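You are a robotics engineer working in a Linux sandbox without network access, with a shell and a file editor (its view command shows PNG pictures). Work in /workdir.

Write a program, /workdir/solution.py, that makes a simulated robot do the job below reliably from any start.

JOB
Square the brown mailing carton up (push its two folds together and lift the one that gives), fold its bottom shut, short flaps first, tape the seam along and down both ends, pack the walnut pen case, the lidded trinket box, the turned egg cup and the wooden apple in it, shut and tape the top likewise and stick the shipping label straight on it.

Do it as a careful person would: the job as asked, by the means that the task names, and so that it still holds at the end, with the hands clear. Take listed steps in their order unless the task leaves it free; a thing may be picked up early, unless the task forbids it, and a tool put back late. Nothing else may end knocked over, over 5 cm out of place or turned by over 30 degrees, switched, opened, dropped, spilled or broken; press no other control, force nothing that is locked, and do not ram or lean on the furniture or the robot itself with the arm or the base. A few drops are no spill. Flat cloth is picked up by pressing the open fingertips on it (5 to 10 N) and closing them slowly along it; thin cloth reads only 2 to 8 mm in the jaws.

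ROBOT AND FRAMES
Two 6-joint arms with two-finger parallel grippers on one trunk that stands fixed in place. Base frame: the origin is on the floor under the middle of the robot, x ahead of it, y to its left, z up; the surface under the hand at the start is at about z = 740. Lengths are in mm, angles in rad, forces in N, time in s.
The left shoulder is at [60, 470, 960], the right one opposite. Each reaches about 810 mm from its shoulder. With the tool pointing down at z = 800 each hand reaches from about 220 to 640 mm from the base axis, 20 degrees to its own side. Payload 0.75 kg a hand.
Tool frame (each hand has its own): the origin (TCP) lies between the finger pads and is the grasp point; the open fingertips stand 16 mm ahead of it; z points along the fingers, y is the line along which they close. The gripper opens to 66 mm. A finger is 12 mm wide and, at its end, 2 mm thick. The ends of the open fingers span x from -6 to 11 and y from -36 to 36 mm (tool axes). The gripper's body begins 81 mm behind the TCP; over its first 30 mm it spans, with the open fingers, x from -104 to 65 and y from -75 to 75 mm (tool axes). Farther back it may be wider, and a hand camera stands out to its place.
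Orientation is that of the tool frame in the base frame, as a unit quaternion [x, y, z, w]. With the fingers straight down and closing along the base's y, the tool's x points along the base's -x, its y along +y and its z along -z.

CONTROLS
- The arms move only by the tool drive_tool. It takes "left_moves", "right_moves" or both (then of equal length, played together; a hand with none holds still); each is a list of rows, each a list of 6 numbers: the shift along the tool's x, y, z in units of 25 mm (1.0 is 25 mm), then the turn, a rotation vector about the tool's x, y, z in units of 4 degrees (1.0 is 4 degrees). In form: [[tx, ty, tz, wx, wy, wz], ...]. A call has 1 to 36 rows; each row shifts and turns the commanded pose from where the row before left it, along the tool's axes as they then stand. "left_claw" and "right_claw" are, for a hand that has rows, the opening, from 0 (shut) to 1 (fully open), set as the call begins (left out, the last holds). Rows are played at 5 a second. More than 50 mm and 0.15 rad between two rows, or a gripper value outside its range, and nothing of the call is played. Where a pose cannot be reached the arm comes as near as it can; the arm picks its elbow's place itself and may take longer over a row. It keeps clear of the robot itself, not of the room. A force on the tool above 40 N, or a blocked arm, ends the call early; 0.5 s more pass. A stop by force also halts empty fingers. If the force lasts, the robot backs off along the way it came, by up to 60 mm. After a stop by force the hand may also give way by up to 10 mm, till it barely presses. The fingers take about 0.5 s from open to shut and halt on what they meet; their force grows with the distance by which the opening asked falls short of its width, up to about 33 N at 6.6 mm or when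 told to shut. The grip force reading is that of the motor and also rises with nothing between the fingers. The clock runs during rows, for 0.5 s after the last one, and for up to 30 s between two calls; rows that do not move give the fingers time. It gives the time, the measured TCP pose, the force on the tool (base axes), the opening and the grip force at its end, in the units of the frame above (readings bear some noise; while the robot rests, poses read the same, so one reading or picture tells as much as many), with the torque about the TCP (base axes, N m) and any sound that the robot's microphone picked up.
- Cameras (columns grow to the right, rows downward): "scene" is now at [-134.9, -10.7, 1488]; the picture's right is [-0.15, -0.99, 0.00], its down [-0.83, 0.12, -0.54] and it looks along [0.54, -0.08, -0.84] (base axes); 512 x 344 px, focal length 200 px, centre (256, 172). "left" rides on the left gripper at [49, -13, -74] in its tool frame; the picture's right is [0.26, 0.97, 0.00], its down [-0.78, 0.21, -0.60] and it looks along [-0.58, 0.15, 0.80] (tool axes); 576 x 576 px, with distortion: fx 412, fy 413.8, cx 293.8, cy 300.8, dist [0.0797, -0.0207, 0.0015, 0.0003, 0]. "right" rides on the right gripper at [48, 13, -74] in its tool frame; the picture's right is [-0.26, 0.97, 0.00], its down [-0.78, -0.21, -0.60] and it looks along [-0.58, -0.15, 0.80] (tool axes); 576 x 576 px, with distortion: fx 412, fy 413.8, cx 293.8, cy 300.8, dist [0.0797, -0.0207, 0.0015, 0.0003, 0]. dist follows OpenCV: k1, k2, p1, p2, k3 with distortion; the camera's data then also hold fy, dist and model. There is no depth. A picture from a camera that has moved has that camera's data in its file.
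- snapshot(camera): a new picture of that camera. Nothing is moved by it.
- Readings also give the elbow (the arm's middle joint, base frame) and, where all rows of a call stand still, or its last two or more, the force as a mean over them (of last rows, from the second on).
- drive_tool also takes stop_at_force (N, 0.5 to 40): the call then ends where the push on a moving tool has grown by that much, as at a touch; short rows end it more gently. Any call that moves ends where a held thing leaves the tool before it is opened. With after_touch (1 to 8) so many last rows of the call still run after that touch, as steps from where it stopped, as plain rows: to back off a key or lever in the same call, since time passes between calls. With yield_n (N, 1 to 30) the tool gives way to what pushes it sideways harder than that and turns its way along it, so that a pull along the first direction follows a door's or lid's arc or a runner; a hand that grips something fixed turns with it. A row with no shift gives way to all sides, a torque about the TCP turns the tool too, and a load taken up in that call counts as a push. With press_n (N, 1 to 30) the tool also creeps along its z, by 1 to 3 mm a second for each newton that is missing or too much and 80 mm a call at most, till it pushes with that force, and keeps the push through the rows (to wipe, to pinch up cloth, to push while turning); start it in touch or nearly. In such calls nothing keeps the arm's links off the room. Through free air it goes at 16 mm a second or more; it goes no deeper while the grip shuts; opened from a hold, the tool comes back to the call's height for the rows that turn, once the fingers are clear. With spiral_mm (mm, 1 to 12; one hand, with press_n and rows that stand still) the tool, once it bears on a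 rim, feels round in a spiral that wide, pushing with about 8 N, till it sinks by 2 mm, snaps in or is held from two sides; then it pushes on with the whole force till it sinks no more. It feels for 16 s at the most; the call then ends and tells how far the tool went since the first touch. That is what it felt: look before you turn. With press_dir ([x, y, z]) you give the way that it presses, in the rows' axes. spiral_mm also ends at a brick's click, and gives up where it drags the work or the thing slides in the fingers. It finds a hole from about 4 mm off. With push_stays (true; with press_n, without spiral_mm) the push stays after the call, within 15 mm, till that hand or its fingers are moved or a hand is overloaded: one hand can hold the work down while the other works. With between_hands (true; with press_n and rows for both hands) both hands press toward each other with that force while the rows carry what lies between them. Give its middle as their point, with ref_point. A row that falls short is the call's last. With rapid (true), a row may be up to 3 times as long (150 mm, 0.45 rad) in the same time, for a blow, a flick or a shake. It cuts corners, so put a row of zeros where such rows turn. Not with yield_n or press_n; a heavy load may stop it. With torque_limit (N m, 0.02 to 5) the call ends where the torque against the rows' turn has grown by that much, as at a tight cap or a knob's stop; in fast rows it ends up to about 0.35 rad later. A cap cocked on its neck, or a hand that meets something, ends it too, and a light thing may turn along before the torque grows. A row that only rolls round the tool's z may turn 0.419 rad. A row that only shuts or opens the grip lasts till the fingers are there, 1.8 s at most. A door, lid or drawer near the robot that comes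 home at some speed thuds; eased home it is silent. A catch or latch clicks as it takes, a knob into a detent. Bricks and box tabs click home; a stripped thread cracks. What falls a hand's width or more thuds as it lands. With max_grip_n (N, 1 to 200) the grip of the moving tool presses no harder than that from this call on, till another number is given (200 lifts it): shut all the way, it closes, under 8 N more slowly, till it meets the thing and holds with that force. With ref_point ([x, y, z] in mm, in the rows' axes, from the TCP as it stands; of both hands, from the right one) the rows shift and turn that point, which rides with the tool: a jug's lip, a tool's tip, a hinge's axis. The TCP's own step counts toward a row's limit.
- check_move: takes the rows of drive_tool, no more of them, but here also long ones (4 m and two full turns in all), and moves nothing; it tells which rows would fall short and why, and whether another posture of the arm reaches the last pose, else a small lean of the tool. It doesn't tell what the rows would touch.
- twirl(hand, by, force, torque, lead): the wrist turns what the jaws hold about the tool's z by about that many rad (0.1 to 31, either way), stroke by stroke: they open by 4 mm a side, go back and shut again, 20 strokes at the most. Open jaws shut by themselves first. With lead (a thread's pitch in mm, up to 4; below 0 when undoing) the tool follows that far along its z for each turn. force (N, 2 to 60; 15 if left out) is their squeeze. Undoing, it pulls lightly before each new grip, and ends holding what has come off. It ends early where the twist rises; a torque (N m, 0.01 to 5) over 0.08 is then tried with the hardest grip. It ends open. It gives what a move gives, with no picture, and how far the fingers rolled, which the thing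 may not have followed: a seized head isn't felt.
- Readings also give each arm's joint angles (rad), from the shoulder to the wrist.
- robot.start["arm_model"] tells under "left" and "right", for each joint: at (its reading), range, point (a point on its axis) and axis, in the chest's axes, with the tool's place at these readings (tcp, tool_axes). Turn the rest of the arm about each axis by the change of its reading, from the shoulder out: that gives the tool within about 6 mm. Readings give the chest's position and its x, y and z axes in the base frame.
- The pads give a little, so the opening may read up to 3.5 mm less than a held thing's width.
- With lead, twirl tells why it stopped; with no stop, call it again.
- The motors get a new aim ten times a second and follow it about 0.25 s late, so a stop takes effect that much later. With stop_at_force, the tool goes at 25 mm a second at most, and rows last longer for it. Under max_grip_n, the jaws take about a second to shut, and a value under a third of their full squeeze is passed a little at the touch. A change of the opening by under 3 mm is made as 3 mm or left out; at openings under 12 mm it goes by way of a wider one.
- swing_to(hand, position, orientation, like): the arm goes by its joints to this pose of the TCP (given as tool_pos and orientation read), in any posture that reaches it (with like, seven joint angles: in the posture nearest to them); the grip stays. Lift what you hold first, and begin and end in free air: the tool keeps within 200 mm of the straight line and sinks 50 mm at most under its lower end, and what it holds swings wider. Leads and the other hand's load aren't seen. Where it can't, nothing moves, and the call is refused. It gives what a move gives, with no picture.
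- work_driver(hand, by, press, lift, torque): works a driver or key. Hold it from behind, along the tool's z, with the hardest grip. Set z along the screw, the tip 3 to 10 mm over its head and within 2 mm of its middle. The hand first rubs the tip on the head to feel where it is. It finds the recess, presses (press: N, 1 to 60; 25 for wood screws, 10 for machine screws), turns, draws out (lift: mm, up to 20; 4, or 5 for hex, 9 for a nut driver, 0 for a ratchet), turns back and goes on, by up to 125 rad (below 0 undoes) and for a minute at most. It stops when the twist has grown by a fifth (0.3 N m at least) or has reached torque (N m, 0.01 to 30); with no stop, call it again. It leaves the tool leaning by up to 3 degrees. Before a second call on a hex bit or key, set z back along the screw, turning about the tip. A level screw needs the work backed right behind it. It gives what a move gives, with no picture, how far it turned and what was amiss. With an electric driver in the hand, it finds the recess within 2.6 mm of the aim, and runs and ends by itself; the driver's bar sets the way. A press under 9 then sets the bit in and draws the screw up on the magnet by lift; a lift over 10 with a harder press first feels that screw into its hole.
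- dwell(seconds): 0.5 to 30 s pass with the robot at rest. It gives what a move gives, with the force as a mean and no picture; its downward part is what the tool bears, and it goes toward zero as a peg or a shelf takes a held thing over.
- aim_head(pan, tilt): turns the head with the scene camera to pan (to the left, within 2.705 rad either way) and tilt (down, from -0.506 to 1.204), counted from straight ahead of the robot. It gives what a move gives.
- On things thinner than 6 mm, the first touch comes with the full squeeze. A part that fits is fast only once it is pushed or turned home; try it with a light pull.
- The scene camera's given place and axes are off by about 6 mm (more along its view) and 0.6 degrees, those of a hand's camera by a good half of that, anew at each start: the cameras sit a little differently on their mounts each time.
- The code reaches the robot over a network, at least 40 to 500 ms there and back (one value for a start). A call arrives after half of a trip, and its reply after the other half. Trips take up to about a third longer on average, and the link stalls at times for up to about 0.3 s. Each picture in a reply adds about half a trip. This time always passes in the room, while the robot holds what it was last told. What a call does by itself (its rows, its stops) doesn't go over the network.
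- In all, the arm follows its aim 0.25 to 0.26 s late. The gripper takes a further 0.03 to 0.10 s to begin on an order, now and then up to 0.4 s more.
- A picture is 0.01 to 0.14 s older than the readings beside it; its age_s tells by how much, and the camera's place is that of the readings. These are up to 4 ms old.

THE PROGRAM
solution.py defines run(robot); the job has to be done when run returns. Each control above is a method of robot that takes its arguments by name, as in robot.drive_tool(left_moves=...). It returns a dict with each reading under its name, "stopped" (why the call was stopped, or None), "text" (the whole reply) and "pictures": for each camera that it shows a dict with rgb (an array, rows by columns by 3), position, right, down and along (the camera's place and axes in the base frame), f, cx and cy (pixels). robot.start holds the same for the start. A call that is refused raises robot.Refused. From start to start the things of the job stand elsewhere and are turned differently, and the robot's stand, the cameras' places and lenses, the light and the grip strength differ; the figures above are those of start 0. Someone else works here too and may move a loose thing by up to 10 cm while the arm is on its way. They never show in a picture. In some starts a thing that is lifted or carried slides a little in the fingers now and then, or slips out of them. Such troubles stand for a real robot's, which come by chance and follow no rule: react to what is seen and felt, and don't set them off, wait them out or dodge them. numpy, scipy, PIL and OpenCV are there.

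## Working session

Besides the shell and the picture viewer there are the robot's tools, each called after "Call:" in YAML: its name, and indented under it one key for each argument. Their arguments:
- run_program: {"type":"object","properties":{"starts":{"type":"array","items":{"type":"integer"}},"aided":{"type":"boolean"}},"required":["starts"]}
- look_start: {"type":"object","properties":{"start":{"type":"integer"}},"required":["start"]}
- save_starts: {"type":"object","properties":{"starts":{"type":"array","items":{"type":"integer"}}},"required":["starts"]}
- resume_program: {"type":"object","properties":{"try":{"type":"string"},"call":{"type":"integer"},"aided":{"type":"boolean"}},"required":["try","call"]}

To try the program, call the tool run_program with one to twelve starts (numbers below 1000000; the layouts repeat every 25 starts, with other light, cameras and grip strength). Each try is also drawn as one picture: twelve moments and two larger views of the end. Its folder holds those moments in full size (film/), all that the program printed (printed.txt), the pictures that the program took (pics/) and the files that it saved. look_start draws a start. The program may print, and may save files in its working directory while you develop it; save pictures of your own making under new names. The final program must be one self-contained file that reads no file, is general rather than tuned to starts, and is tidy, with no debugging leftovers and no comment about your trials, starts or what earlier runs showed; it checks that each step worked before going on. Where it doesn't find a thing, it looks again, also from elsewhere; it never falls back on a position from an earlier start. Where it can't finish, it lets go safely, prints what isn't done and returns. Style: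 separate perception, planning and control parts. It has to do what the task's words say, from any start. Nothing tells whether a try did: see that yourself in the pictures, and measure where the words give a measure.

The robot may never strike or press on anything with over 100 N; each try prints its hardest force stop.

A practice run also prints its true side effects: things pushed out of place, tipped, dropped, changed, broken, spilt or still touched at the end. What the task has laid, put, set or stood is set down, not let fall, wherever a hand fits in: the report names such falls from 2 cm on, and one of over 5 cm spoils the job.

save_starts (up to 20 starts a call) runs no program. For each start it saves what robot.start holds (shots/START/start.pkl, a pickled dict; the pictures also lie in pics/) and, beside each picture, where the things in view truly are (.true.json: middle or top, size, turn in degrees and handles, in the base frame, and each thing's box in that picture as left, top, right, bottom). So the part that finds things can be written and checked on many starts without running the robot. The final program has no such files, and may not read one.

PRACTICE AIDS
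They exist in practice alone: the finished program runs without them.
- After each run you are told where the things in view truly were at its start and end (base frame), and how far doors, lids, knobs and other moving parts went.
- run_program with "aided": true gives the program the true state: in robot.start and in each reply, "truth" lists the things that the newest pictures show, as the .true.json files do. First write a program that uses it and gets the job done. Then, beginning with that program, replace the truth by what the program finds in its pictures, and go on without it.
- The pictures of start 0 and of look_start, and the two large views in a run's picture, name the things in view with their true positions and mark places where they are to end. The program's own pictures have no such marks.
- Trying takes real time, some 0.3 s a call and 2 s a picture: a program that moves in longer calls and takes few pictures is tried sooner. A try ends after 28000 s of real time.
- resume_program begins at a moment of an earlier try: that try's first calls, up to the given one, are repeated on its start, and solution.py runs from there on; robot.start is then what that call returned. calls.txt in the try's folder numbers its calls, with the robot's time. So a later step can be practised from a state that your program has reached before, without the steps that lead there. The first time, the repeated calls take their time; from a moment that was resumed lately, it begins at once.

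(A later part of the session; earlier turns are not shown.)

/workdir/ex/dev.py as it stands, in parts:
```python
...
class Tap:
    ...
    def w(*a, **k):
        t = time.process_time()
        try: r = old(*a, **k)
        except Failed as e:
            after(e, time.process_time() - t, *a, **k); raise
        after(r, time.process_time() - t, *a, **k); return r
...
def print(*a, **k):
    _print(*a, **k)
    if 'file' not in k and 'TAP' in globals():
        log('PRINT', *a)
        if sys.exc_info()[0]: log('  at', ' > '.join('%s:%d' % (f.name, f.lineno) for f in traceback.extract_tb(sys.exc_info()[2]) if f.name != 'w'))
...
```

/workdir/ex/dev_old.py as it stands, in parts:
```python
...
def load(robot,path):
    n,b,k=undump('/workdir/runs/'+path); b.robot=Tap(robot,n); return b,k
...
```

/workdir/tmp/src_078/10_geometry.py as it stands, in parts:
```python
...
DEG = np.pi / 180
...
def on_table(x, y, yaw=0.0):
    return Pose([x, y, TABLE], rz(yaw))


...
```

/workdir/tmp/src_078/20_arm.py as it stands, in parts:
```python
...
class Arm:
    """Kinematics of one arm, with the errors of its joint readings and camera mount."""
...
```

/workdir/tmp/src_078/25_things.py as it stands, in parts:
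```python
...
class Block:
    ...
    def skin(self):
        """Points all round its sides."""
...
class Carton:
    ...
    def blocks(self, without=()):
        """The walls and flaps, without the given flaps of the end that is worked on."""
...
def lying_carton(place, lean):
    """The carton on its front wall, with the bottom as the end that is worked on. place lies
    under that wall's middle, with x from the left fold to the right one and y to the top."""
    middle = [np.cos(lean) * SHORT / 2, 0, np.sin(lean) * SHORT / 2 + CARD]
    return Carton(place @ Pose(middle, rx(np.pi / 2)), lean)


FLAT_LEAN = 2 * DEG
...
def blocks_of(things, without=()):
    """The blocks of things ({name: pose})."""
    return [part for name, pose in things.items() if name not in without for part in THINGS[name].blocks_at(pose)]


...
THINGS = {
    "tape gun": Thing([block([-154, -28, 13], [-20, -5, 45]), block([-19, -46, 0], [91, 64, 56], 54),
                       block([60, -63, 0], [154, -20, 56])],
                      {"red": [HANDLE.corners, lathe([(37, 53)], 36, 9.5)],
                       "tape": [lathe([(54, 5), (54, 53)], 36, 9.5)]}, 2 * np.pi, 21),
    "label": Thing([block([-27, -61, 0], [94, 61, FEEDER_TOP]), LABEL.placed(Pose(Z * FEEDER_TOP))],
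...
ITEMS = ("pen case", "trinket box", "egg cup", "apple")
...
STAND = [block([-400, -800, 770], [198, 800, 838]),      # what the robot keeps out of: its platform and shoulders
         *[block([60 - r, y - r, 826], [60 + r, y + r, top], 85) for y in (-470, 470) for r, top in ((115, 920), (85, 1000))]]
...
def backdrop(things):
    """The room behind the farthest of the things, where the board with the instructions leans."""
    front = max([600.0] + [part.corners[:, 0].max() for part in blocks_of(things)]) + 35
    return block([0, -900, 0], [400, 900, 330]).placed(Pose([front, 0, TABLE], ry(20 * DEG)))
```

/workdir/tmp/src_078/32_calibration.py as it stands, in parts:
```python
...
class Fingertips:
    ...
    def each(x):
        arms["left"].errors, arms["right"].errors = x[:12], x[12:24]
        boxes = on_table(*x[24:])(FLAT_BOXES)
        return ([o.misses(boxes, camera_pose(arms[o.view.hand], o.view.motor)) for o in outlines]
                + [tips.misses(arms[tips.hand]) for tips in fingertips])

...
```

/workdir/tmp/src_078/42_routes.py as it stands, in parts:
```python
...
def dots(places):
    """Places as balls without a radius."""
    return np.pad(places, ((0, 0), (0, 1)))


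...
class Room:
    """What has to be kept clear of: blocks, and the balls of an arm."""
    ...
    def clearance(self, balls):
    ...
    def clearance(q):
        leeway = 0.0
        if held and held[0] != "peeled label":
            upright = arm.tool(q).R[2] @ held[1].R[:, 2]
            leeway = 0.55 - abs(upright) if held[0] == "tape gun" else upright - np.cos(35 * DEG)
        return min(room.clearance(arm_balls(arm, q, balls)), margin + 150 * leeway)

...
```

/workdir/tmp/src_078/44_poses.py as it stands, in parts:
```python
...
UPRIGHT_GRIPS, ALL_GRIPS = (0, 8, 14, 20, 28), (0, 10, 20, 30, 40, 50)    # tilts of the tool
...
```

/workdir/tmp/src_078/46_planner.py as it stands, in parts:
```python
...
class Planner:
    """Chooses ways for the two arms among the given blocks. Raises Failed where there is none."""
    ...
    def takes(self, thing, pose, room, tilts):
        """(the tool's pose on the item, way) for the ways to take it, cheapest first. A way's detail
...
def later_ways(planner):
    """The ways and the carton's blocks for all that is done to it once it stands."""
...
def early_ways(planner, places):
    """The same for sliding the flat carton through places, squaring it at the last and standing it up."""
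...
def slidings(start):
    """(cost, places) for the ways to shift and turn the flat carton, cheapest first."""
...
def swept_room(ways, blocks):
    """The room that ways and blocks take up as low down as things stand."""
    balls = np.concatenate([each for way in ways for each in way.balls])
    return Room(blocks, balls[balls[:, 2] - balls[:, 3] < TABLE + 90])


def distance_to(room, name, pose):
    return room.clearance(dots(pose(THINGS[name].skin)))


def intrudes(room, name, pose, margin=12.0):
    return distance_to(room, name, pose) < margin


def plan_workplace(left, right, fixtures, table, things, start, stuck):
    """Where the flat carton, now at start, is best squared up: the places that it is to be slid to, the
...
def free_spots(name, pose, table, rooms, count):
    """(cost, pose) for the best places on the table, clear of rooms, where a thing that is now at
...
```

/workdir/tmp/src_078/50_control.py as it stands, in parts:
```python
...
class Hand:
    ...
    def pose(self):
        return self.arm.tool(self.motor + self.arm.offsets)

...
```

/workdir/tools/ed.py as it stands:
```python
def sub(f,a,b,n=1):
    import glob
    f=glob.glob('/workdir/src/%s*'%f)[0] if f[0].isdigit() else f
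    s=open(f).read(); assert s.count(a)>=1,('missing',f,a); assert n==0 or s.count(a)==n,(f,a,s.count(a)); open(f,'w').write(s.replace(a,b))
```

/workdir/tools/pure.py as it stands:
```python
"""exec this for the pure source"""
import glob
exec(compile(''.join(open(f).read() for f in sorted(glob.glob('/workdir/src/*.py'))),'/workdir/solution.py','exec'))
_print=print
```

```bash
cd /workdir && cat > tmp/t47.py <<'EOF'
exec(open('tools/pure.py').read())
import pickle,time
le,re_,th,pl,table=pickle.load(open('tmp/s47.pkl','rb'))
left,right=Arm('left'),Arm('right'); left.errors=le; right.errors=re_
things={n:on_table(*v) for n,v in th.items()}
print(th,pl)
start=on_table(*pl)
fixtures=STAND+[backdrop(things)]
bare = Planner(left, right, fixtures + blocks_of(things, ITEMS))
stuck = ["label"] + [name for name in ITEMS if not any(bare.takes(THINGS[name], things[name], Room(bare.blocks), ALL_GRIPS))]
print('stuck',stuck)
for fixed in (stuck,):
    planner = Planner(left, right, fixtures + blocks_of({name: things[name] for name in fixed}))
    try:
        later=later_ways(planner); print('later ok',[round(w.room) for w in later[0]])
    except Failed as e: print('later',e); continue
    import collections
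    c=collections.Counter()
    t=time.time()
    for cost,places in slidings(start):
        try: ways,blocks=early_ways(planner,places)
        except Failed as e: c[str(e)]+=1; continue
        gap={name:round(distance_to(Room(blocks), name, things[name])) for name in fixed}
        if min(gap.values())<=0: c['gap']+=1; continue
        room = swept_room(ways + later[0], blocks + later[1])
        rooms = [room, Room(planner.blocks + lying_carton(start, FLAT_LEAN).blocks())]
        fs=free_spots("tape gun", things["tape gun"], table, rooms, 1)
        print(round(cost),[(np.round(p.p[:2]),round(p.yaw/DEG)) for p in places],gap,[round(w.room) for w in ways],bool(fs))
    print(c,time.time()-t)
EOF
python3 tmp/t47.py
```

```text
{'tape gun': (np.float64(409.31095799273163), np.float64(-435.5187748855326), np.float64(0.3648344579947939)), 'label': (np.float64(451.7768697389233), np.float64(109.25549519473724), np.float64(0.542614603291421)), 'trinket box': (np.float64(287.7941144059018), np.float64(130.0198889600829), np.float64(1.8069178911180838e-13)), 'apple': (np.float64(527.4370578241086), np.float64(-18.89129081726648), np.float64(1.0479862119505434e-13)), 'pen case': (np.float64(554.9379023301163), np.float64(-154.11071906769973), np.float64(-1.1121149491703815)), 'egg cup': (np.float64(308.99416607944335), np.float64(55.52003109737059), np.float64(1.538005300671045e-14))} (np.float64(318.798077828086), np.float64(-116.04059364326739), np.float64(-1.5495987260030863))
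stuck ['label']
later ok [12, 28, 7, 18, 20, 8, 10, 14, 8, 15, 17]
11 [(array([ 319., -116.]), -89), (array([ 390., -215.]), -89)] {'label': 8} [17, 60, 4, 38] False
11 [(array([ 319., -116.]), -89), (array([ 402., -215.]), -89)] {'label': 9} [17, 60, 7, 38] False
12 [(array([ 319., -116.]), -89), (array([ 414., -215.]), -89)] {'label': 9} [17, 60, 7, 38] False
12 [(array([ 319., -116.]), -89), (array([ 426., -215.]), -89)] {'label': 8} [17, 60, 7, 38] False
17 [(array([ 319., -116.]), -89), (array([ 312., -117.]), -80), (array([ 390., -200.]), -80)] {'label': 2} [17, 60, 1, 48, 40] False
17 [(array([ 319., -116.]), -89), (array([ 397., -199.]), -89), (array([ 390., -200.]), -80)] {'label': 2} [17, 60, 1, 38, 60] False
17 [(array([ 319., -116.]), -89), (array([ 312., -117.]), -80), (array([ 402., -200.]), -80)] {'label': 1} [17, 60, 7, 48, 40] False
17 [(array([ 319., -116.]), -89), (array([ 409., -199.]), -89), (array([ 402., -200.]), -80)] {'label': 1} [17, 60, 7, 38, 60] False
18 [(array([ 319., -116.]), -89), (array([ 312., -117.]), -80), (array([ 402., -215.]), -80)] {'label': 1} [17, 60, 7, 48, 40] False
18 [(array([ 319., -116.]), -89), (array([ 409., -214.]), -89), (array([ 402., -215.]), -80)] {'label': 1} [17, 60, 7, 38, 60] False
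19 [(array([ 319., -116.]), -89), (array([ 312., -117.]), -80), (array([ 414., -215.]), -80)] {'label': 2} [17, 60, 7, 48, 38] False
19 [(array([ 319., -116.]), -89), (array([ 421., -214.]), -89), (array([ 414., -215.]), -80)] {'label': 2} [17, 60, 7, 38, 60] False
19 [(array([ 319., -116.]), -89), (array([ 312., -117.]), -80), (array([ 426., -215.]), -80)] {'label': 3} [17, 60, 7, 48, 36] False
19 [(array([ 319., -116.]), -89), (array([ 433., -214.]), -89), (array([ 426., -215.]), -80)] {'label': 3} [17, 60, 7, 38, 60] False
Counter({'there is no room or reach to stop the left fold': 81, 'there is no room or reach to stand the carton up': 28, 'gap': 23}) 69.90514874458313
```

```bash
cd /workdir && cat src/25_things.py | sed -n 1,110p; cat src/44_poses.py | sed -n 1,75p
```

```text
# ======================================================================================
# Models of the things
# ======================================================================================

LONG, SHORT, HEIGHT, FLAP, CARD = 210.0, 140.0, 101.0, 71.0, 3.4
SQUARE = np.pi / 2


class Block:
    """A box-shaped solid: its middle's pose, its size and the radius of its upright edges."""

    def __init__(self, pose, size, rounding=0.0):
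        self.pose, self.size, self.rounding = pose, np.array(size, float), rounding

    @property
    def corners(self):
        return box_corners(self.pose, self.size)

    @property
    def skin(self):
        """Points all round its sides."""
        half = self.size / 2
        angles = np.linspace(0, 2 * np.pi, 13)[:-1]
        core = np.array([[x, y] for x in np.linspace(-1, 1, 7) for y in np.linspace(-1, 1, 7)
                         if max(abs(x), abs(y)) == 1]) * (half[:2] - self.rounding)
        ring = self.rounding * np.column_stack([np.cos(angles), np.sin(angles)])
        rim = np.unique(np.round((core[:, None] + ring).reshape(-1, 2)), axis=0)
        return self.pose([[x, y, z] for x, y in rim for z in (-half[2], 0, half[2])])

    def placed(self, pose):
        return Block(pose @ self.pose, self.size, self.rounding)


def block(low, high, rounding=0.0):
    low, high = np.array(low, float), np.array(high, float)
    return Block(Pose((low + high) / 2), high - low, rounding)


class Carton:
    """The carton. Its frame lies in the tube's middle, x along the long walls and z toward the
    end that is worked on. Walls 0 to 3 face -y, +x, +y and -x. lean is the short walls' angle
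    to x; flaps holds the inward angles of the four flaps at the +z end, then at the other."""

    def __init__(self, pose, lean=SQUARE, flaps=None):
        self.pose, self.lean = pose, lean
        self.flaps = np.zeros((2, 4)) if flaps is None else np.array(flaps, float)

    def placed(self, pose):
        return Carton(pose, self.lean, self.flaps)

    def wall(self, k):
        """The middle of a wall's inner face: x along the wall, y into the carton."""
        middle = (X * LONG / 2 if k % 2 else -rz(self.lean)[:, 0] * SHORT / 2) * (1 if k < 2 else -1)
        return self.pose @ Pose(middle, rz((self.lean if k % 2 else 0) + np.pi * (k // 2)))

    def hinge(self, k, end=0):
        """The middle of a flap's crease: x along it, y into the carton, z out of the tube."""
        return (self.wall(k) @ Pose(R=ry(np.pi * end))
                @ Pose([0, -CARD / 2, HEIGHT / 2 - 3.6 * (k % 2)]))

    def flap(self, k, end=0, angle=None):
        """As hinge, but with z along the flap."""
        return self.hinge(k, end) @ Pose(R=rx(-(self.flaps[end, k] if angle is None else angle)))

    def blocks(self, without=()):
        """The walls and flaps, without the given flaps of the end that is worked on."""
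        parts = []
        for k, width in enumerate((LONG, SHORT) * 2):
            tall = HEIGHT / 2 - 3.6 * (k % 2)
            wall = block([-width / 2 - 1, -CARD, -tall], [width / 2 + 1, 0, tall])
            sheet = block([2.5 - width / 2, -CARD / 2, 0], [width / 2 - 2.5, CARD / 2, FLAP + 0.3])
            parts.append(wall.placed(self.wall(k)))
            parts += [sheet.placed(self.flap(k, end)) for end in (0, 1) if end or k not in without]
        return parts

    def boxes(self, without=()):
        return np.array([part.corners for part in self.blocks(without)])

    def resting(self):
        """The carton moved up or down onto the table."""
        low = self.boxes(without=range(4))[..., 2].min()
        return self.placed(self.pose.shifted(Z * (TABLE - low)))

    def folded(self, degrees):
        """The carton with the flaps of the end that is worked on at these angles."""
        return Carton(self.pose, self.lean, [np.ones(4) * degrees * DEG, self.flaps[1]])

    @property
    def place(self):
        """Where a lying carton lies, as lying_carton takes it."""
        return on_table(*self.wall(0).p[:2], self.pose.yaw)

    def reversed(self):
        """The same carton, with x toward its other end."""
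        return Carton(self.pose @ Pose(R=rz(np.pi)), self.lean, self.flaps[:, [2, 3, 0, 1]])

    def over(self):
        """The same carton, with the other end as the one that is worked on."""
        return Carton(self.pose @ Pose(R=rx(np.pi)), np.pi - self.lean, self.flaps[::-1, [2, 1, 0, 3]])


def lying_carton(place, lean):
    """The carton on its front wall, with the bottom as the end that is worked on. place lies
    under that wall's middle, with x from the left fold to the right one and y to the top."""
    middle = [np.cos(lean) * SHORT / 2, 0, np.sin(lean) * SHORT / 2 + CARD]
    return Carton(place @ Pose(middle, rx(np.pi / 2)), lean)


FLAT_LEAN = 2 * DEG
FLAT_BOXES = lying_carton(Pose(), FLAT_LEAN).boxes()
# ======================================================================================
# Planning: where the tool stands against the things (angles in degrees)
# ======================================================================================

WORK = Pose([366, -75, TABLE], rz(-48 * DEG))                    # where both hands reach the carton's bottom
PACKING = Pose([388, -83, TABLE], WORK.R)                        # and its top
TIPPED = Pose([390, -130, TABLE], rz(-68 * DEG) @ rx(-SQUARE))   # where it lies while it is turned over
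PARKED = {"left": np.array([0.11, -0.22, 1.5, 0.62, 1.78, -1.48]),       # out of the way, watching the carton
          "right": np.array([-0.4, -0.26, 1.53, 0.57, 2.0, -1.85])}
SIGNS = (1, -1)
SPREAD = np.array([-68, 0, -68, 0])                              # the flaps while the carton is packed
UPRIGHT = -9                                                     # the long ones before they are folded
UPRIGHT_GRIPS, ALL_GRIPS = (0, 8, 14, 20, 28), (0, 10, 20, 30, 40, 50)    # tilts of the tool

# The places in the carton, from its floor's middle. The gripper only fits in near the middle,
# so the last two items stand on the pen case.
SLOTS = {"pen case": (0, -9, 0), "trinket box": (0, 43, 0), "egg cup": (36, -9, 26), "apple": (-34, -9, 26)}


def open_carton():
    """The carton as it stands to be packed."""
    return Carton(WORK).folded(90).over().placed(PACKING).resting()


def at_work(carton):
    """The carton as it should stand for the work on its upper end."""
    return carton.placed(PACKING if carton.flaps[1, 0] > 1 else WORK).resting()


def has_strayed(carton, distance, angle):
    return np.any(np.array(at_work(carton).pose.apart(carton.pose)) > [distance, angle * DEG])


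def slot(carton, name):
    """An item's place in the carton, as a list of goals (cost, pose)."""
    return [(0, carton.pose @ Pose(np.add(SLOTS[name], FLOOR * Z)))]


def tip_at(point, R, x=3.8, y=0.0, z=FINGERTIP):
    """The tool pose with orientation R whose spot (x, y, z) lies at point."""
    return Pose(point - R @ [x, y, z], R)


def edge_at(point, R, depth, sign=-1):
    """As tip_at, for the fingers' edge that faces sign * x, depth behind the tips."""
    return tip_at(point, R, 3.8 + sign * (4.6 + 0.36 * depth), z=FINGERTIP - depth)


def swung(place, by):
    """The flat carton's place once it has been turned by its right end."""
    return place.turned(by * Z, place(45 * X))


def stop_pose(place, lean, out=2, height=2):
    """The shut fingers on the table, as a stop for the left fold. They tilt away as the wall rises."""
    R = place.R @ ry(-np.interp(lean, [45, 76], [30, 44]) * DEG) @ axes(-Z, -Y)
    return tip_at(place([-LONG / 2 - 1 - out, -36, height]), R, y=-2)


def fold_pose(place, lean, tilt=None, rolled=0.0):
    """The open fingers' edges on the right fold, the tool tilted over the carton by tilt. Rolled (up
    to 1), only the near finger bears on it, and more steeply from above."""
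    tilt = np.interp(lean, [10, 60, 78], [-10, -25, -30]) if tilt is None else tilt
    fold = [LONG / 2 + 1 + SHORT * np.cos(lean * DEG), 10 * rolled - 44, 4.3 + SHORT * np.sin(lean * DEG)]
    depth = np.interp(lean, [2, 60], [7, 12]) + 10 * rolled
    R = place.R @ ry(-tilt * DEG) @ axes(-Z, X) @ rz(48 * rolled * DEG)
    return tip_at(place(fold), R, -0.8 - 0.38 * depth, 34 + 10 * rolled, FINGERTIP - depth)


def overfold_pose(place, lean):
    """The same beyond square, so steeply that the carton folds rather than slides."""
    return fold_pose(place, lean, np.interp(lean, [115, 142], [48, 40]), 1)


def tips_on_flap(carton, k, angle, spot, R, face=-1, y=0.0):
```

View /workdir/runs/078_start47/film.png

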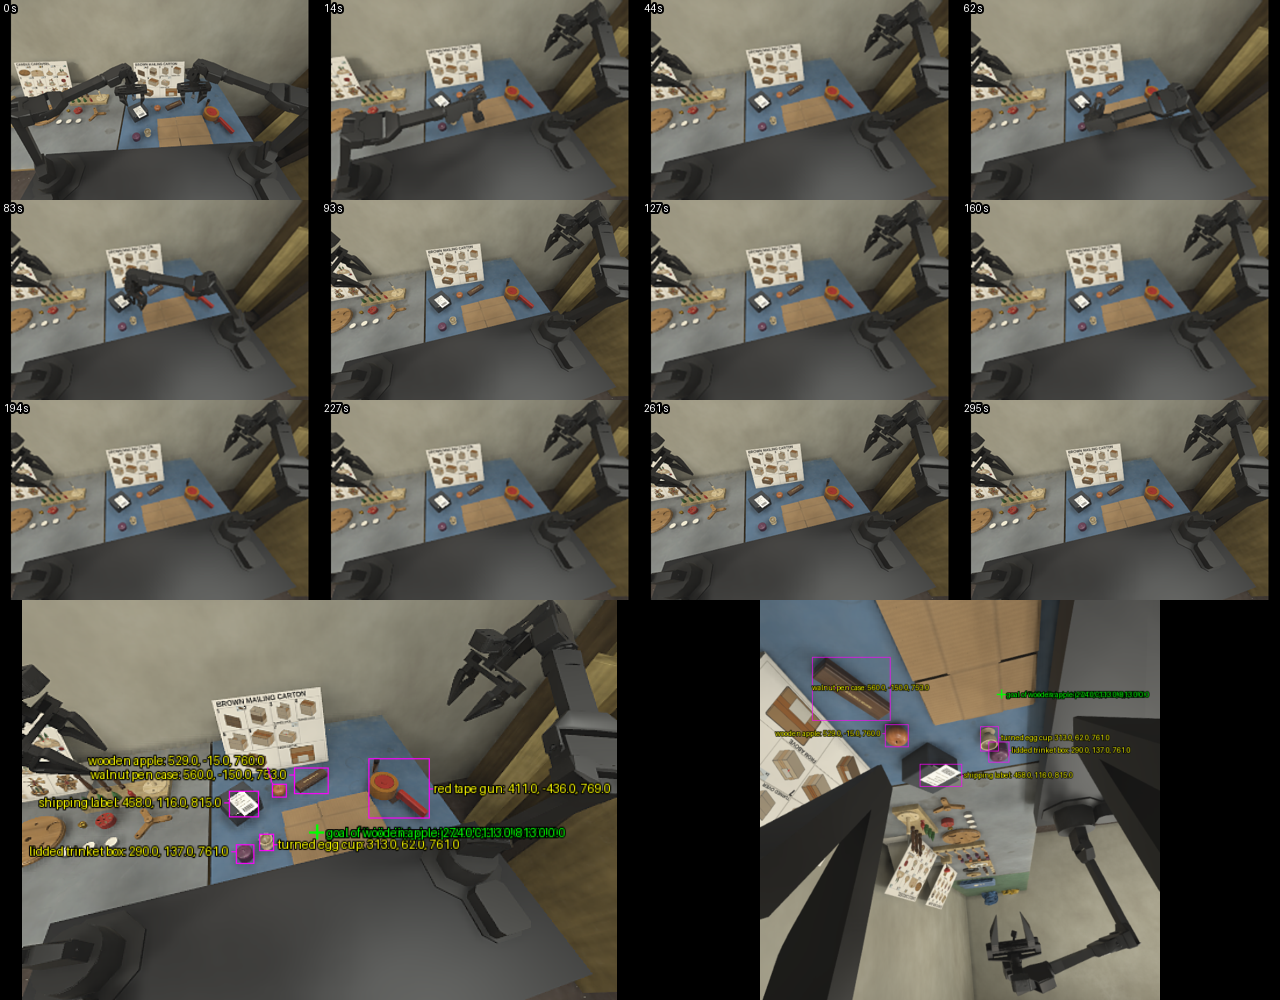

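```bash
cd /workdir && sed -n 110,177p src/25_things.py; cat > tmp/t47.py <<'EOF'
exec(open('tools/pure.py').read())
import pickle,time
le,re_,th,pl,table=pickle.load(open('tmp/s47.pkl','rb'))
left,right=Arm('left'),Arm('right'); left.errors=le; right.errors=re_
things={n:on_table(*v) for n,v in th.items()}
print(table.reshape(-1,2).round().tolist())
start=on_table(*pl)
fixtures=STAND+[backdrop(things)]
fixed=['label']
planner = Planner(left, right, fixtures + blocks_of({name: things[name] for name in fixed}))
later=later_ways(planner)
thing=THINGS['tape gun']; pose=things['tape gun']
rim = cv2.convexHull(np.float32(thing.skin[thing.skin[:, 2] < 1, :2]))[:, 0]
for x,y in ((390,-140),(390,-155),(390,-170),(390,-185),(390,-200),(390,-215),(414,-200),(414,-215),(378,-170),(378,-200)):
    places=[start,on_table(x,y,start.yaw)]
    try: ways,blocks=early_ways(planner,places)
    except Failed as e: print(x,y,e); continue
    gap={name:round(distance_to(Room(blocks), name, things[name]),1) for name in fixed}
    room = swept_room(ways + later[0], blocks + later[1])
    rooms = [room, Room(planner.blocks + lying_carton(start, FLAT_LEAN).blocks())]
    res=[]
    for gx,gy,dy in itertools.product(range(240,660,20),range(-800,-300,15),(0,0.2,-0.2,-0.4,0.4,-0.6)):
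        spot=on_table(gx,gy,pose.yaw+dy)
        e=min(cv2.pointPolygonTest(table, tuple(spot([*xy, 0])[:2]), True) for xy in 0.72*rim)
        if e>0: res.append((round(min(distance_to(r,'tape gun',spot) for r in rooms)),round(e),gx,gy,dy))
    res.sort(reverse=True)
    print(x,y,gap,[round(w.room) for w in ways],'now',round(distance_to(room,'tape gun',pose)),res[:5],[r for r in res if r[1]>8][:2])
EOF
python3 tmp/t47.py
```

```text
FLAT_BOXES = lying_carton(Pose(), FLAT_LEAN).boxes()
FLAT_MIDDLE = np.array([SHORT / 2, 0, 5])
LID, FLOOR, END = HEIGHT / 2 + CARD / 2, 1.5 * CARD - HEIGHT / 2, LONG / 2 + CARD    # of the shut carton


def lathe(profile, x=0.0, y=0.0):
    """Points on a round solid, from (radius, height) pairs."""
    angles = np.arange(36) * np.pi / 18
    return np.array([[x + r * np.cos(a), y + r * np.sin(a), z] for r, z in profile for a in angles])


class Thing:
    """A loose thing, in a frame that lies on the table under its middle: the blocks that it
    fills, and what it looks like as {colour: convex solids}. symmetry is the least turn that
    leaves it the same (0 if round). It is gripped along its y, where it is width wide, at
    height hold and depth behind the fingertips."""

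    def __init__(self, blocks, looks, symmetry=0.0, width=0.0, hold=0.0, depth=0.0):
        self.blocks, self.looks, self.symmetry = blocks, looks, symmetry
        self.width, self.hold, self.depth = width, hold, depth
        self.skin = np.concatenate([part.skin for part in blocks])

    def blocks_at(self, pose):
        return [part.placed(pose) for part in self.blocks]


def round_item(width, height, colour, profiles, hold, depth):
    return Thing([block([-width / 2, -width / 2, 0], [width / 2, width / 2, height], width / 2)],
                 {colour: [lathe(profile) for profile in profiles]}, 0.0, width, hold, depth)


def blocks_of(things, without=()):
    """The blocks of things ({name: pose})."""
    return [part for name, pose in things.items() if name not in without for part in THINGS[name].blocks_at(pose)]


PEN_CASE = block([-72, -20, 0], [72, 20, 26])
LABEL, FEEDER_TOP = block([-50, -30, -0.2], [50, 30, 0]), 75.0
HANDLE = block([-153, -27, 15], [-24, -6, 43])
ROLLER, ROLLER_RADIUS = np.array([141.5, -50.7, 29.0]), 12.0
ROLL, ROLL_RADIUS = np.array([36, 9.5, 29.0]), 54.0
GUN_CENTRE, GUN_WEIGHT = np.array([25, 0, 29.0]), 5.0
THINGS = {
    "tape gun": Thing([block([-154, -28, 13], [-20, -5, 45]), block([-19, -46, 0], [91, 64, 56], 54),
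                       block([60, -63, 0], [154, -20, 56])],
                      {"red": [HANDLE.corners, lathe([(37, 53)], 36, 9.5)],
                       "tape": [lathe([(54, 5), (54, 53)], 36, 9.5)]}, 2 * np.pi, 21),
    "label": Thing([block([-27, -61, 0], [94, 61, FEEDER_TOP]), LABEL.placed(Pose(Z * FEEDER_TOP))],
                   {"white": [LABEL.corners + Z * FEEDER_TOP]}, 2 * np.pi),
    "peeled label": Thing([block([-50, -32, -24], [54, 32, 10])], {"white": [LABEL.corners]}, 2 * np.pi),
    "trinket box": round_item(52, 43, "purple", [[(25, 0), (26, 27), (23, 34), (4, 43)]], 22, 9),
    "apple": round_item(54, 41, "orange", [[(13, 0), (23, 7), (27, 19), (24, 31), (15, 38)]], 19, 8),
    "pen case": Thing([PEN_CASE], {"walnut": [PEN_CASE.corners]}, np.pi, 40, 19, 8),
    "egg cup": round_item(44, 42, "pale", [[(19, 0), (19, 4), (8, 14)], [(8, 12), (18, 24), (22, 42)]], 39, 13)}
ITEMS = ("pen case", "trinket box", "egg cup", "apple")
LAID_OUT = ("tape gun", "label", "trinket box", "apple", "pen case", "egg cup")
GUN = THINGS["tape gun"]

TABLE_TOP = block([-400, -1500, 600], [1500, 1500, TABLE])
STAND = [block([-400, -800, 770], [198, 800, 838]),      # what the robot keeps out of: its platform and shoulders
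         *[block([60 - r, y - r, 826], [60 + r, y + r, top], 85) for y in (-470, 470) for r, top in ((115, 920), (85, 1000))]]
UNSEEN = block([0, -900, TABLE], [900, 900, 850])        # what things may fill till they are found


def backdrop(things):
    """The room behind the farthest of the things, where the board with the instructions leans."""
    front = max([600.0] + [part.corners[:, 0].max() for part in blocks_of(things)]) + 35
    return block([0, -900, 0], [400, 900, 330]).placed(Pose([front, 0, TABLE], ry(20 * DEG)))
[[220.0, 240.0], [220.0, -624.0], [892.0, -624.0], [892.0, 240.0]]
390 -140 there is no room or reach to stop the left fold
390 -155 there is no room or reach to stop the left fold
390 -170 there is no room or reach to stop the left fold
390 -185 {'label': np.float64(-0.7)} [10, 60, 4, 38] now -23 [(27, 14, 460, -560, -0.4), (25, 18, 460, -590, 0.4), (25, 3, 460, -605, 0.4), (24, 11, 440, -575, -0.2), (23, 7, 440, -590, 0)] [(27, 14, 460, -560, -0.4), (25, 18, 460, -590, 0.4)]
390 -200 {'label': np.float64(-0.8)} [17, 60, 4, 38] now -23 [(25, 3, 460, -605, 0.4), (17, 14, 460, -560, -0.4), (17, 11, 460, -575, -0.2), (16, 13, 460, -590, 0.2), (16, 3, 440, -605, 0.4)] [(17, 14, 460, -560, -0.4), (17, 11, 460, -575, -0.2)]
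390 -215 {'label': np.float64(8.5)} [17, 60, 4, 38] now -23 [(13, 7, 460, -590, 0), (13, 3, 460, -605, 0.4), (11, 3, 360, -605, 0.4), (7, 44, 480, -530, -0.4), (7, 29, 480, -545, -0.4)] [(7, 44, 480, -530, -0.4), (7, 29, 480, -545, -0.4)]
414 -200 {'label': np.float64(-0.5)} [10, 60, 7, 38] now -23 [(14, 3, 460, -605, 0.4), (13, 11, 380, -575, -0.2), (13, 7, 460, -590, 0), (11, 13, 460, -590, 0.2), (11, 11, 460, -575, -0.2)] [(13, 11, 380, -575, -0.2), (11, 13, 460, -590, 0.2)]
414 -215 {'label': np.float64(8.9)} [17, 60, 7, 38] now -23 [(9, 3, 400, -605, 0.4), (9, 3, 380, -605, 0.4), (8, 7, 380, -590, 0), (5, 3, 480, -605, 0.4), (4, 93, 440, -515, 0.4)] [(4, 93, 440, -515, 0.4), (4, 14, 480, -560, -0.4)]
378 -170 there is no room or reach to stop the left fold
378 -200 there is no room or reach to stand the carton up
```

```bash
cd /workdir && cat > tmp/e1.py <<'EOF'
import sys; sys.path.insert(0,'tools')
from ed import sub
sub('46','''                rooms = [room, Room(planner.blocks + lying_carton(start, FLAT_LEAN).blocks())]
                if cost < least and ("tape gun" not in loose or free_spots("tape gun", things["tape gun"], table, rooms, 1)):
                    best, least = (places[1:], room, loose), cost
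''','''                if cost < least and "tape gun" in loose:
                    rooms = [room, Room(planner.blocks + lying_carton(start, FLAT_LEAN).blocks())]
                    spots = free_spots("tape gun", things["tape gun"], table, rooms, 1)
                    cost += spots[0][0] if spots else np.inf
                if cost < least:
                    best, least = (places[1:], room, loose), cost
''')
sub('46','''np.array([0, 0.2, -0.2, -0.4] if''','''np.array([0, 0.2, -0.2, -0.4, 0.4] if''')
sub('46','''    free = ((cost, spot) for cost, spot in sorted(spots, key=lambda each: each[0])
            if all(cv2.pointPolygonTest(table, tuple(spot([*xy, 0])[:2]), True) > 8 for xy in 0.72 * rim)
            and not any(intrudes(room, name, spot, 18) for room in rooms))
    return list(itertools.islice(free, count))
''','''    for margin in (18,) if name in ITEMS else (18, 11, 5):
        free = ((cost + 2 * (18 - margin), spot) for cost, spot in sorted(spots, key=lambda each: each[0])
                if all(cv2.pointPolygonTest(table, tuple(spot([*xy, 0])[:2]), True) > 5 for xy in 0.72 * rim)
                and not any(intrudes(room, name, spot, margin) for room in rooms))
        best = list(itertools.islice(free, count))
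        if best:
            return best
    return []
''')
EOF
python3 tmp/e1.py; cat > tmp/t48.py <<'EOF'
exec(open('tools/pure.py').read())
import pickle,time,sys
le,re_,th,pl,table=pickle.load(open('tmp/s47.pkl','rb'))
left,right=Arm('left'),Arm('right'); left.errors=le; right.errors=re_
for seed in map(int,sys.argv[1:]):
    rng=np.random.default_rng(seed); k=1.0*(seed>0)
    sh=k*rng.normal(size=3)*[5,5,0]
    things={n:on_table(*(np.array(v)+sh+k*rng.normal(size=3)*[3,3,0.02])) for n,v in th.items()}
    start=on_table(*(np.array(pl)+sh))
    tb=np.float32(table+sh[:2]+k*rng.normal(size=2)*4)
    fixtures=STAND+[backdrop(things)]
    t=time.time()
    try:
        places,room,loose=plan_workplace(left,right,fixtures,tb,things,start,['label'])
        rooms=[room,Room(fixtures+blocks_of({'label':things['label']})+lying_carton(start,FLAT_LEAN).blocks())]
        s=free_spots('tape gun',things['tape gun'],tb,rooms,1)
        print(seed,[(np.round(p.p[:2]),round(p.yaw/DEG)) for p in places],loose,[(round(c),np.round(p.p[:2]),round(p.yaw/DEG)) for c,p in s],round(time.time()-t))
    except Failed as e: print(seed,e,round(time.time()-t))
EOF
(python3 tmp/t48.py 0 1 2 3 > tmp/o1.txt &  python3 tmp/t48.py 4 5 6 7 > tmp/o2.txt; wait); cat tmp/o1.txt tmp/o2.txt
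```

```text
Still running in the background as job /tmp/bash_jobs.1000/f047a58b0613 (pid 22356).
```

```bash
cd /workdir && sleep 45; cat tmp/o1.txt tmp/o2.txt; ps aux --sort=-%cpu | head -5
```

```text
0 [(array([ 390., -215.]), -89)] ['tape gun', 'trinket box', 'apple', 'pen case', 'egg cup'] [(15, array([ 460., -590.]), 21)] 59
1 [(array([ 390., -200.]), -89)] ['tape gun', 'trinket box', 'apple', 'pen case', 'egg cup'] [(15, array([ 460., -575.]), 21)] 393
2 [(array([ 390., -215.]), -89)] ['tape gun', 'trinket box', 'apple', 'pen case', 'egg cup'] [(15, array([ 460., -590.]), 22)] 59
3 [(array([ 322., -129.]), -80), (array([ 402., -215.]), -80)] ['tape gun', 'trinket box', 'apple', 'pen case', 'egg cup'] [(17, array([ 420., -590.]), 9)] 90
4 [(array([ 390., -215.]), -89)] ['tape gun', 'trinket box', 'apple', 'pen case', 'egg cup'] [(15, array([ 460., -590.]), 21)] 70
5 [(array([ 426., -215.]), -89)] ['tape gun', 'trinket box', 'apple', 'pen case', 'egg cup'] [(16, array([ 400., -605.]), 32)] 131
6 [(array([ 390., -200.]), -89)] ['tape gun', 'trinket box', 'apple', 'egg cup'] [(15, array([ 460., -575.]), 22)] 170
7 [(array([ 390., -215.]), -89)] ['tape gun', 'trinket box', 'apple', 'pen case', 'egg cup'] [(15, array([ 460., -590.]), 20)] 77
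USER       PID %CPU %MEM    VSZ   RSS TTY      STAT START   TIME COMMAND
root     19330  0.4  0.0      0     0 ?        I    02:56   1:01 [kdamond.0]
root         1  0.3  0.4  69072 16540 ?        S<Ll Jan01   5:18 /process_api --firecracker-init --addr 0.0.0.0:2024 --max-ws-buffer-size 32768 --block-local-connections --log-vsock-port 5002 --control-vsock-port 5001 --listen-vsock-port 2024 --tcp-readiness-only --auth-required
root     20812  0.0  0.0      0     0 ?        I    04:33   0:02 [kworker/0:1-events]
```

```bash
cd /workdir && cat > tmp/e1.py <<'EOF'
import sys; sys.path.insert(0,'tools')
from ed import sub
sub('46','''def distance_to(room, name, pose):
    return room.clearance(dots(pose(THINGS[name].skin)))


def intrudes(room, name, pose, margin=12.0):
    return distance_to(room, name, pose) < margin
''','''def distance_to(room, name, pose, step=1):
    return room.clearance(dots(pose(THINGS[name].skin[::step])))


def intrudes(room, name, pose, margin=12.0):
    return any(distance_to(room, name, pose, step) < margin for step in (17, 1))    # a few points tell most cases
''')
EOF
python3 tmp/e1.py; (timeout 280 python3 tmp/t48.py 1 0 > tmp/o1.txt &  timeout 280 python3 tmp/t48.py 6 5 > tmp/o2.txt; wait); cat tmp/o1.txt tmp/o2.txt
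```

```text
1 [(array([ 390., -200.]), -89)] ['tape gun', 'trinket box', 'apple', 'pen case', 'egg cup'] [(15, array([ 460., -575.]), 21)] 65
0 [(array([ 390., -215.]), -89)] ['tape gun', 'trinket box', 'apple', 'pen case', 'egg cup'] [(15, array([ 460., -590.]), 21)] 11
6 [(array([ 390., -200.]), -89)] ['tape gun', 'trinket box', 'apple', 'egg cup'] [(15, array([ 460., -575.]), 22)] 28
5 [(array([ 426., -215.]), -89)] ['tape gun', 'trinket box', 'apple', 'pen case', 'egg cup'] [(16, array([ 400., -605.]), 32)] 20
```

```bash
cd /workdir && cat src/64_carton.py
```

```text
# ======================================================================================
# The job: working on the carton
# ======================================================================================


def slide(cell, goal):
    """Turns the flat carton as goal is turned, or else shifts it there, with two fingertips on it."""
    body = cell.body
    track_lean(cell)
    start = cell.carton.place
    by = wrap(goal.yaw - start.yaw)
    goal = swung(start, by) if abs(by) > 5 * DEG else Pose(goal.p, start.R)
    way = cell.planner().sliding(start, goal, cell.carton.lean)
    hand = cell.begin(way)
    body.move({hand: way[1]}, 40)
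    body.bear_down(hand, 10)
    body.trace({hand: way[2]}, 14, (14, 9), extra=2, press=hand.push)
    body.press({hand: -2 * Z})
    body.move({hand: way[2].backed(60)}, 60, pushes={hand: 0 * Z})
    cell.carton = lying_carton(goal, FLAT_LEAN)


def track_lean(cell):
    """Tracks the lying carton, however far it is opened, and returns its lean in degrees."""
    cell.park()
    shapes = [lying_carton(cell.carton.place, lean * DEG) for lean in (2, 15, 30, 45, 60, 75, 90, 105)]
    return cell.track(slack=30, shapes=shapes).lean / DEG


def open_out(cell):
    """Pushes the carton's folds together and lifts the right one till the short walls stand at 78
    degrees. Returns with both hands on it."""
    body, left, right = cell.body, cell.left, cell.right
    for look in (True, False):
        place, first = cell.carton.place, min(cell.carton.lean / DEG, 77)
        stop, lift = cell.planner().squaring(cell.carton.place, cell.carton.lean / DEG)
        cell.begin(stop)
        cell.begin(lift)
        if look:
            cell.track(left, right)
    along = place.R[:, 0]

    def raise_fold(leans, push, speed):
        leans = [lean for lean in leans if lean > first - 1]
        if leans:
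            diagonal = unit(place.R @ (LONG * X + SHORT * ry(-leans[-1] * DEG)[:, 0]))
            body.move({left: [stop_pose(place, lean) for lean in leans], right: [fold_pose(place, lean) for lean in leans]},
                      speed, rows=4, pushes={left: max(push - 3, 0.8 * push) * along - 8 * Z, right: -push * diagonal})

    def gives():
        for leans, push in (([2], 6), ([2], 13), ([7], 13)):
            raise_fold(leans, push, 20)
        before = right.pose.p
        for lean, push in ((7, 24), (10, 24), (14, 22), (18, 18), (22, 14), (26, 11), (30, 8)):
            raise_fold([lean], push, 15)
        if first > 8 or 8 < (before - right.pose.p) @ along < 45:
            return True
        raise_fold([22, 14, 7, 2], 6, 30)
        return False

    body.move({left: stop_pose(place, first, 8, 15), right: lift[1].shifted(14 * Z)})
    body.settle(left, right)
    body.move({left: stop_pose(place, first, 8), right: lift[1].shifted(2 * Z)}, 40)
    body.move({left: stop[1], right: lift[1].shifted(-5 * along)}, 20)
    body.settle(right, within=0.6)
    body.press({left: -8 * Z}, 4)
    if not (gives() or gives()):
        body.press({left: 0 * Z, right: 0 * Z}, 5)
        body.move({left: [stop_pose(place, first, 18, 4), stop[0]], right: [lift[1].shifted(8 * along), lift[0]]}, 40)
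        raise Failed("neither fold gives")
    raise_fold([35, 40, 45, 50], 5, 40)
    raise_fold([57, 64, 71, 78], 3, 40)


def overfold(cell, last):
    """Goes on from open_out: rolls the right fingers on top of the fold, folds the carton on to
    the lean last (degrees) and lets it spring back."""
    body, left, right, place = cell.body, cell.left, cell.right, cell.carton.place

    def inward(lean, force):
        return {right: -force * place.R @ ry(-lean * DEG)[:, 0]}

    def arc(start, end, count):
        return [overfold_pose(place, lean) for lean in np.linspace(start, end, count)]

    body.move({right: [fold_pose(place, 76, tilt) for tilt in (-30, -10, 10, 30)]}, 100, pushes=inward(55, 3))
    body.move({right: [fold_pose(place, lean, 30) for lean in (81, 86, 92)]}, 30, pushes=inward(60, 6))
    body.move({right: [fold_pose(place, 92, 30 + 18 * share, share) for share in (0.25, 0.5, 0.75, 1)]}, 60, pushes=inward(82, 9))
    body.press({left: 0 * Z})
    body.move({left: [left.aim.shifted(10 * Z - 8 * place.R[:, 0]), left.retreat(170)]})
    body.move({right: arc(94, 112, 6)}, 30)
    body.move({right: arc(116, last, 7)}, 40, pushes={right: 0 * Z})
    body.wait(8)
    body.move({right: arc(last, 100, 6) + [overfold_pose(place, lean).shifted(up * Z)
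                                           for lean, up in ((90, 4), (80, 16), (78, 70))]}, 40)
    cell.carton = lying_carton(place @ Pose([-20, 0, 0]), SQUARE)


def stand_up(cell):
    """Stands the lying carton at the place of work, its near end up."""
    body, hand = cell.body, cell.right
    cell.park()
    way = cell.planner().standing_up(cell.track())
    cell.begin(way)
    body.move({hand: way[1:3]}, 80)
    body.arrive(hand, way[3], 80)
    body.claw(0, hand)
    if not 0.5 < hand.gap < 9:
        raise Failed("the fingers missed the carton's wall")
    body.move({hand: way[4]}, 60)
    body.move({hand: way[5:-3]})
    body.move({hand: way[-3].shifted(2 * Z)}, 40)
    body.settle(hand)
    body.claw(44, hand)
    cell.carton = way.detail
    body.move({hand: way[-2:]}, 80)
    cell.park()
    cell.track()


def tip_over(cell):
    """Lays the standing carton on its side, its open end toward the robot."""
    body = cell.body
    cell.park()
    ways = {cell.begin(way): way for way in cell.planner().tipping(cell.track())}

    def squeeze(index):
        return {hand: -7 * way.detail[index] for hand, way in ways.items()}

    body.move({hand: way[1].shifted(5 * way.detail[0]) for hand, way in ways.items()}, 60)
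    body.settle(*ways)
    body.move({hand: way[1] for hand, way in ways.items()}, 20, rows=8, pushes=squeeze(0))
    body.move({hand: way[2] for hand, way in ways.items()}, 50)
    body.move({hand: way[3:-2] for hand, way in ways.items()}, 70, pushes=squeeze(-1))
    body.move({hand: way[-2] for hand, way in ways.items()}, 30)
    body.move({hand: way[-2].shifted(3 * way.detail[-1]) for hand, way in ways.items()}, 20, rows=6,
              pushes=dict.fromkeys(ways, 0 * Z))
    cell.carton = cell.carton.placed(TIPPED).over().resting()
    body.move({hand: way[-1] for hand, way in ways.items()}, 60)
    cell.park()
    cell.track()


def spread_flaps(cell):
    """Bends both long flaps out, so that the gripper fits into the carton."""
    body = cell.body
    cell.park()
    ways = {cell.begin(way): way for way in cell.planner().spreading(cell.track(flaps=[0, 2]))}
    body.move({hand: way[1] for hand, way in ways.items()}, 60)
    body.settle(*ways)
    body.trace({hand: way[2:] for hand, way in ways.items()}, most=(6, 10))
    body.move({hand: [way[8], way[6], way[5], way[5].shifted(50 * Z)] for hand, way in ways.items()}, 60,
              pushes=dict.fromkeys(ways, 0 * Z))
    cell.carton = cell.carton.folded(SPREAD)
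    cell.park()
    if cell.track(flaps=[0, 2]).flaps[0, ::2].max() > -45 * DEG:
        raise Failed("the flaps don't stay spread")


def raise_flaps(cell):
    """Brings the long flaps upright, and draws the carton back to its place by them."""
    body = cell.body
    cell.park()
    ways = {cell.begin(way): way for way in cell.planner().raising(cell.track(flaps=[0, 2]))}
    body.move({hand: way[1] for hand, way in ways.items()}, 60)
    body.settle(*ways)
    body.claw(0, *ways)
    if not all(0.5 < hand.gap < 9 for hand in ways):
        raise Failed("the fingers missed a flap")
    body.trace({hand: way[2:] for hand, way in ways.items()}, most=(6, 8), extra=2)
    body.press(dict.fromkeys(ways, 0 * Z))
    body.claw(30, *ways)
    body.move({hand: hand.retreat(60) for hand in ways})
    cell.carton = at_work(cell.carton)
    cell.carton.flaps[0, ::2] = UPRIGHT * DEG
    cell.park()
    if cell.track(flaps=[0, 2]).flaps[0, ::2].min() < -28 * DEG:
        raise Failed("the flaps don't stay up")


def fold_flaps(cell):
    """Folds the short flaps in, and the long ones so far over them that they keep them down."""
    body, left, right = cell.body, cell.left, cell.right
    cell.park()
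    if cell.track(flaps=[0, 2]).flaps[0, 2] > 15 * DEG:    # it keeps the short ones down already
        return pin_flap(cell)
    if has_strayed(cell.carton, 12, 6):
        raise_flaps(cell)
    carton = cell.carton
    shut, spread = cell.planner().folding_short(carton)
    cell.begin(spread)
    cell.begin(shut)
    body.settle(left, right)
    body.trace({left: shut.poses, right: spread.poses}, astray=12)
    body.trace({right: [tip_at(carton.pose([0, -22, z]), spread[-1].R) for z in (47, 34)]}, 5)
    body.move({left: [left.aim.backed(25), left.retreat(100)]}, pushes={left: 0 * Z})
    cell.carton.flaps[0, 1::2] = 98 * DEG

    pinch = cell.planner().pinching_long(cell.track())
    cell.begin(pinch)
    body.arrive(left, pinch[1], 60)
    body.claw(0, left)
    if not 0.5 < left.gap < 9:
        raise Failed("the fingers missed the long flap")
    body.trace({left: pinch[2:-2]}, most=(6, 8))
    body.move({right: right.aim.shifted(110 * Z)}, pushes={right: 0 * Z})
    cell.carton.flaps[0, 1:] = np.array([88, 62, 88]) * DEG

    def making_way(angles):    # the left fingers lift their flap as the other one passes these angles
        return {left: [pinch[-3].toward(pinch[-2], np.clip((angle - 35) / 25, 0, 1)) for angle in angles]}

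    push, holding = cell.planner().pushing_long(cell.track(), -55, 24), left.push
    cell.begin(push)
    body.trace({right: push[1:], **making_way(push.detail[1:])}, 8, (12, 9))
    body.move({right: push[-2:3:-1] + [push[4].backed(60)], **making_way([*push.detail[-2:3:-1], 0])},
              pushes={right: 0 * Z, left: holding})
    cell.carton.flaps[0, 0] = 40 * DEG
    pin_flap(cell, making_way)
    body.press({left: 0 * Z})
    body.claw(16, left)
    body.move({left: pinch[-1]}, 60)
    cell.carton.flaps[0, 2] = 25 * DEG


def pin_flap(cell, making_way=lambda angles: {}):
    """Presses the right hand's long flap down near its far end, which keeps the carton from sliding."""
    body, hand = cell.body, cell.right
    way = cell.planner().pushing_long(cell.track(), 68, 44)
    cell.begin(way)
    body.trace({hand: way[1:], **making_way(way.detail[1:])}, 10, (6, 8))
    body.press({hand: -13 * Z})
    if (hand.pose.p - way[-1].p)[2] > 7:
        raise Failed("the long flap doesn't go down")
    cell.carton.flaps[0, 0] = SQUARE


def turn_round(cell):
    """Turns the shut carton, stroke by stroke, till it stands as it should for the work on it."""
    body = cell.body
    for _ in range(6):
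        cell.park()
        if not has_strayed(cell.track(), np.inf, 8):
            return
        ways = {cell.begin(way): way for way in cell.planner().turning(cell.carton)}
        body.move({hand: way[1] for hand, way in ways.items()}, 60)
        body.settle(*ways)
        body.trace({hand: way[2:-2] for hand, way in ways.items()}, 16, (6, 6))
        cell.carton = ways[cell.left].detail
        body.move({hand: way[-2:] for hand, way in ways.items()}, 60, pushes=dict.fromkeys(ways, 0 * Z))
    raise Failed("the carton doesn't turn")


def hold_shut(cell):
    """Presses both long flaps down with the left hand, and leaves it there. A carton that has strayed
    is drawn back to its place with both hands meanwhile."""
    body, left, right = cell.body, cell.left, cell.right
    if not right.push.any():
        if has_strayed(cell.carton, np.inf, 20):
            turn_round(cell)
        cell.park()
        cell.carton = cell.carton.folded(np.array([40, 88, 40, 88]))
        pin_flap(cell)
    cell.park()
    carton = cell.track(flaps=[2])
    way = cell.planner().holding_shut(carton)
    cell.begin(way)
    body.trace({left: way[1:]}, 9, (6, 12))
    body.press({left: -12 * Z})
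    if (left.pose.p - way[-1].p)[2] > 7:
        raise Failed("the flaps don't go down")
    cell.carton = Carton(carton.pose, SQUARE, carton.flaps).folded(90)
    if has_strayed(carton, 25, 8):
        home = at_work(cell.carton)
        shift = home.pose @ carton.pose.inverse()
        body.trace({hand: shift @ hand.aim for hand in (left, right)}, 10, (9, 0), extra=2, press=-10 * Z)
        body.press({hand: -12 * Z for hand in (left, right)})
        cell.carton = home
    outward = cell.carton.pose.R[:, 0]
    body.move({right: [right.aim.shifted(22 * Z + 4 * outward), right.aim.shifted(70 * Z + 50 * outward)]}, 60,
              pushes={right: 0 * Z})
    cell.park(right)
    cell.track(slack=24)
```

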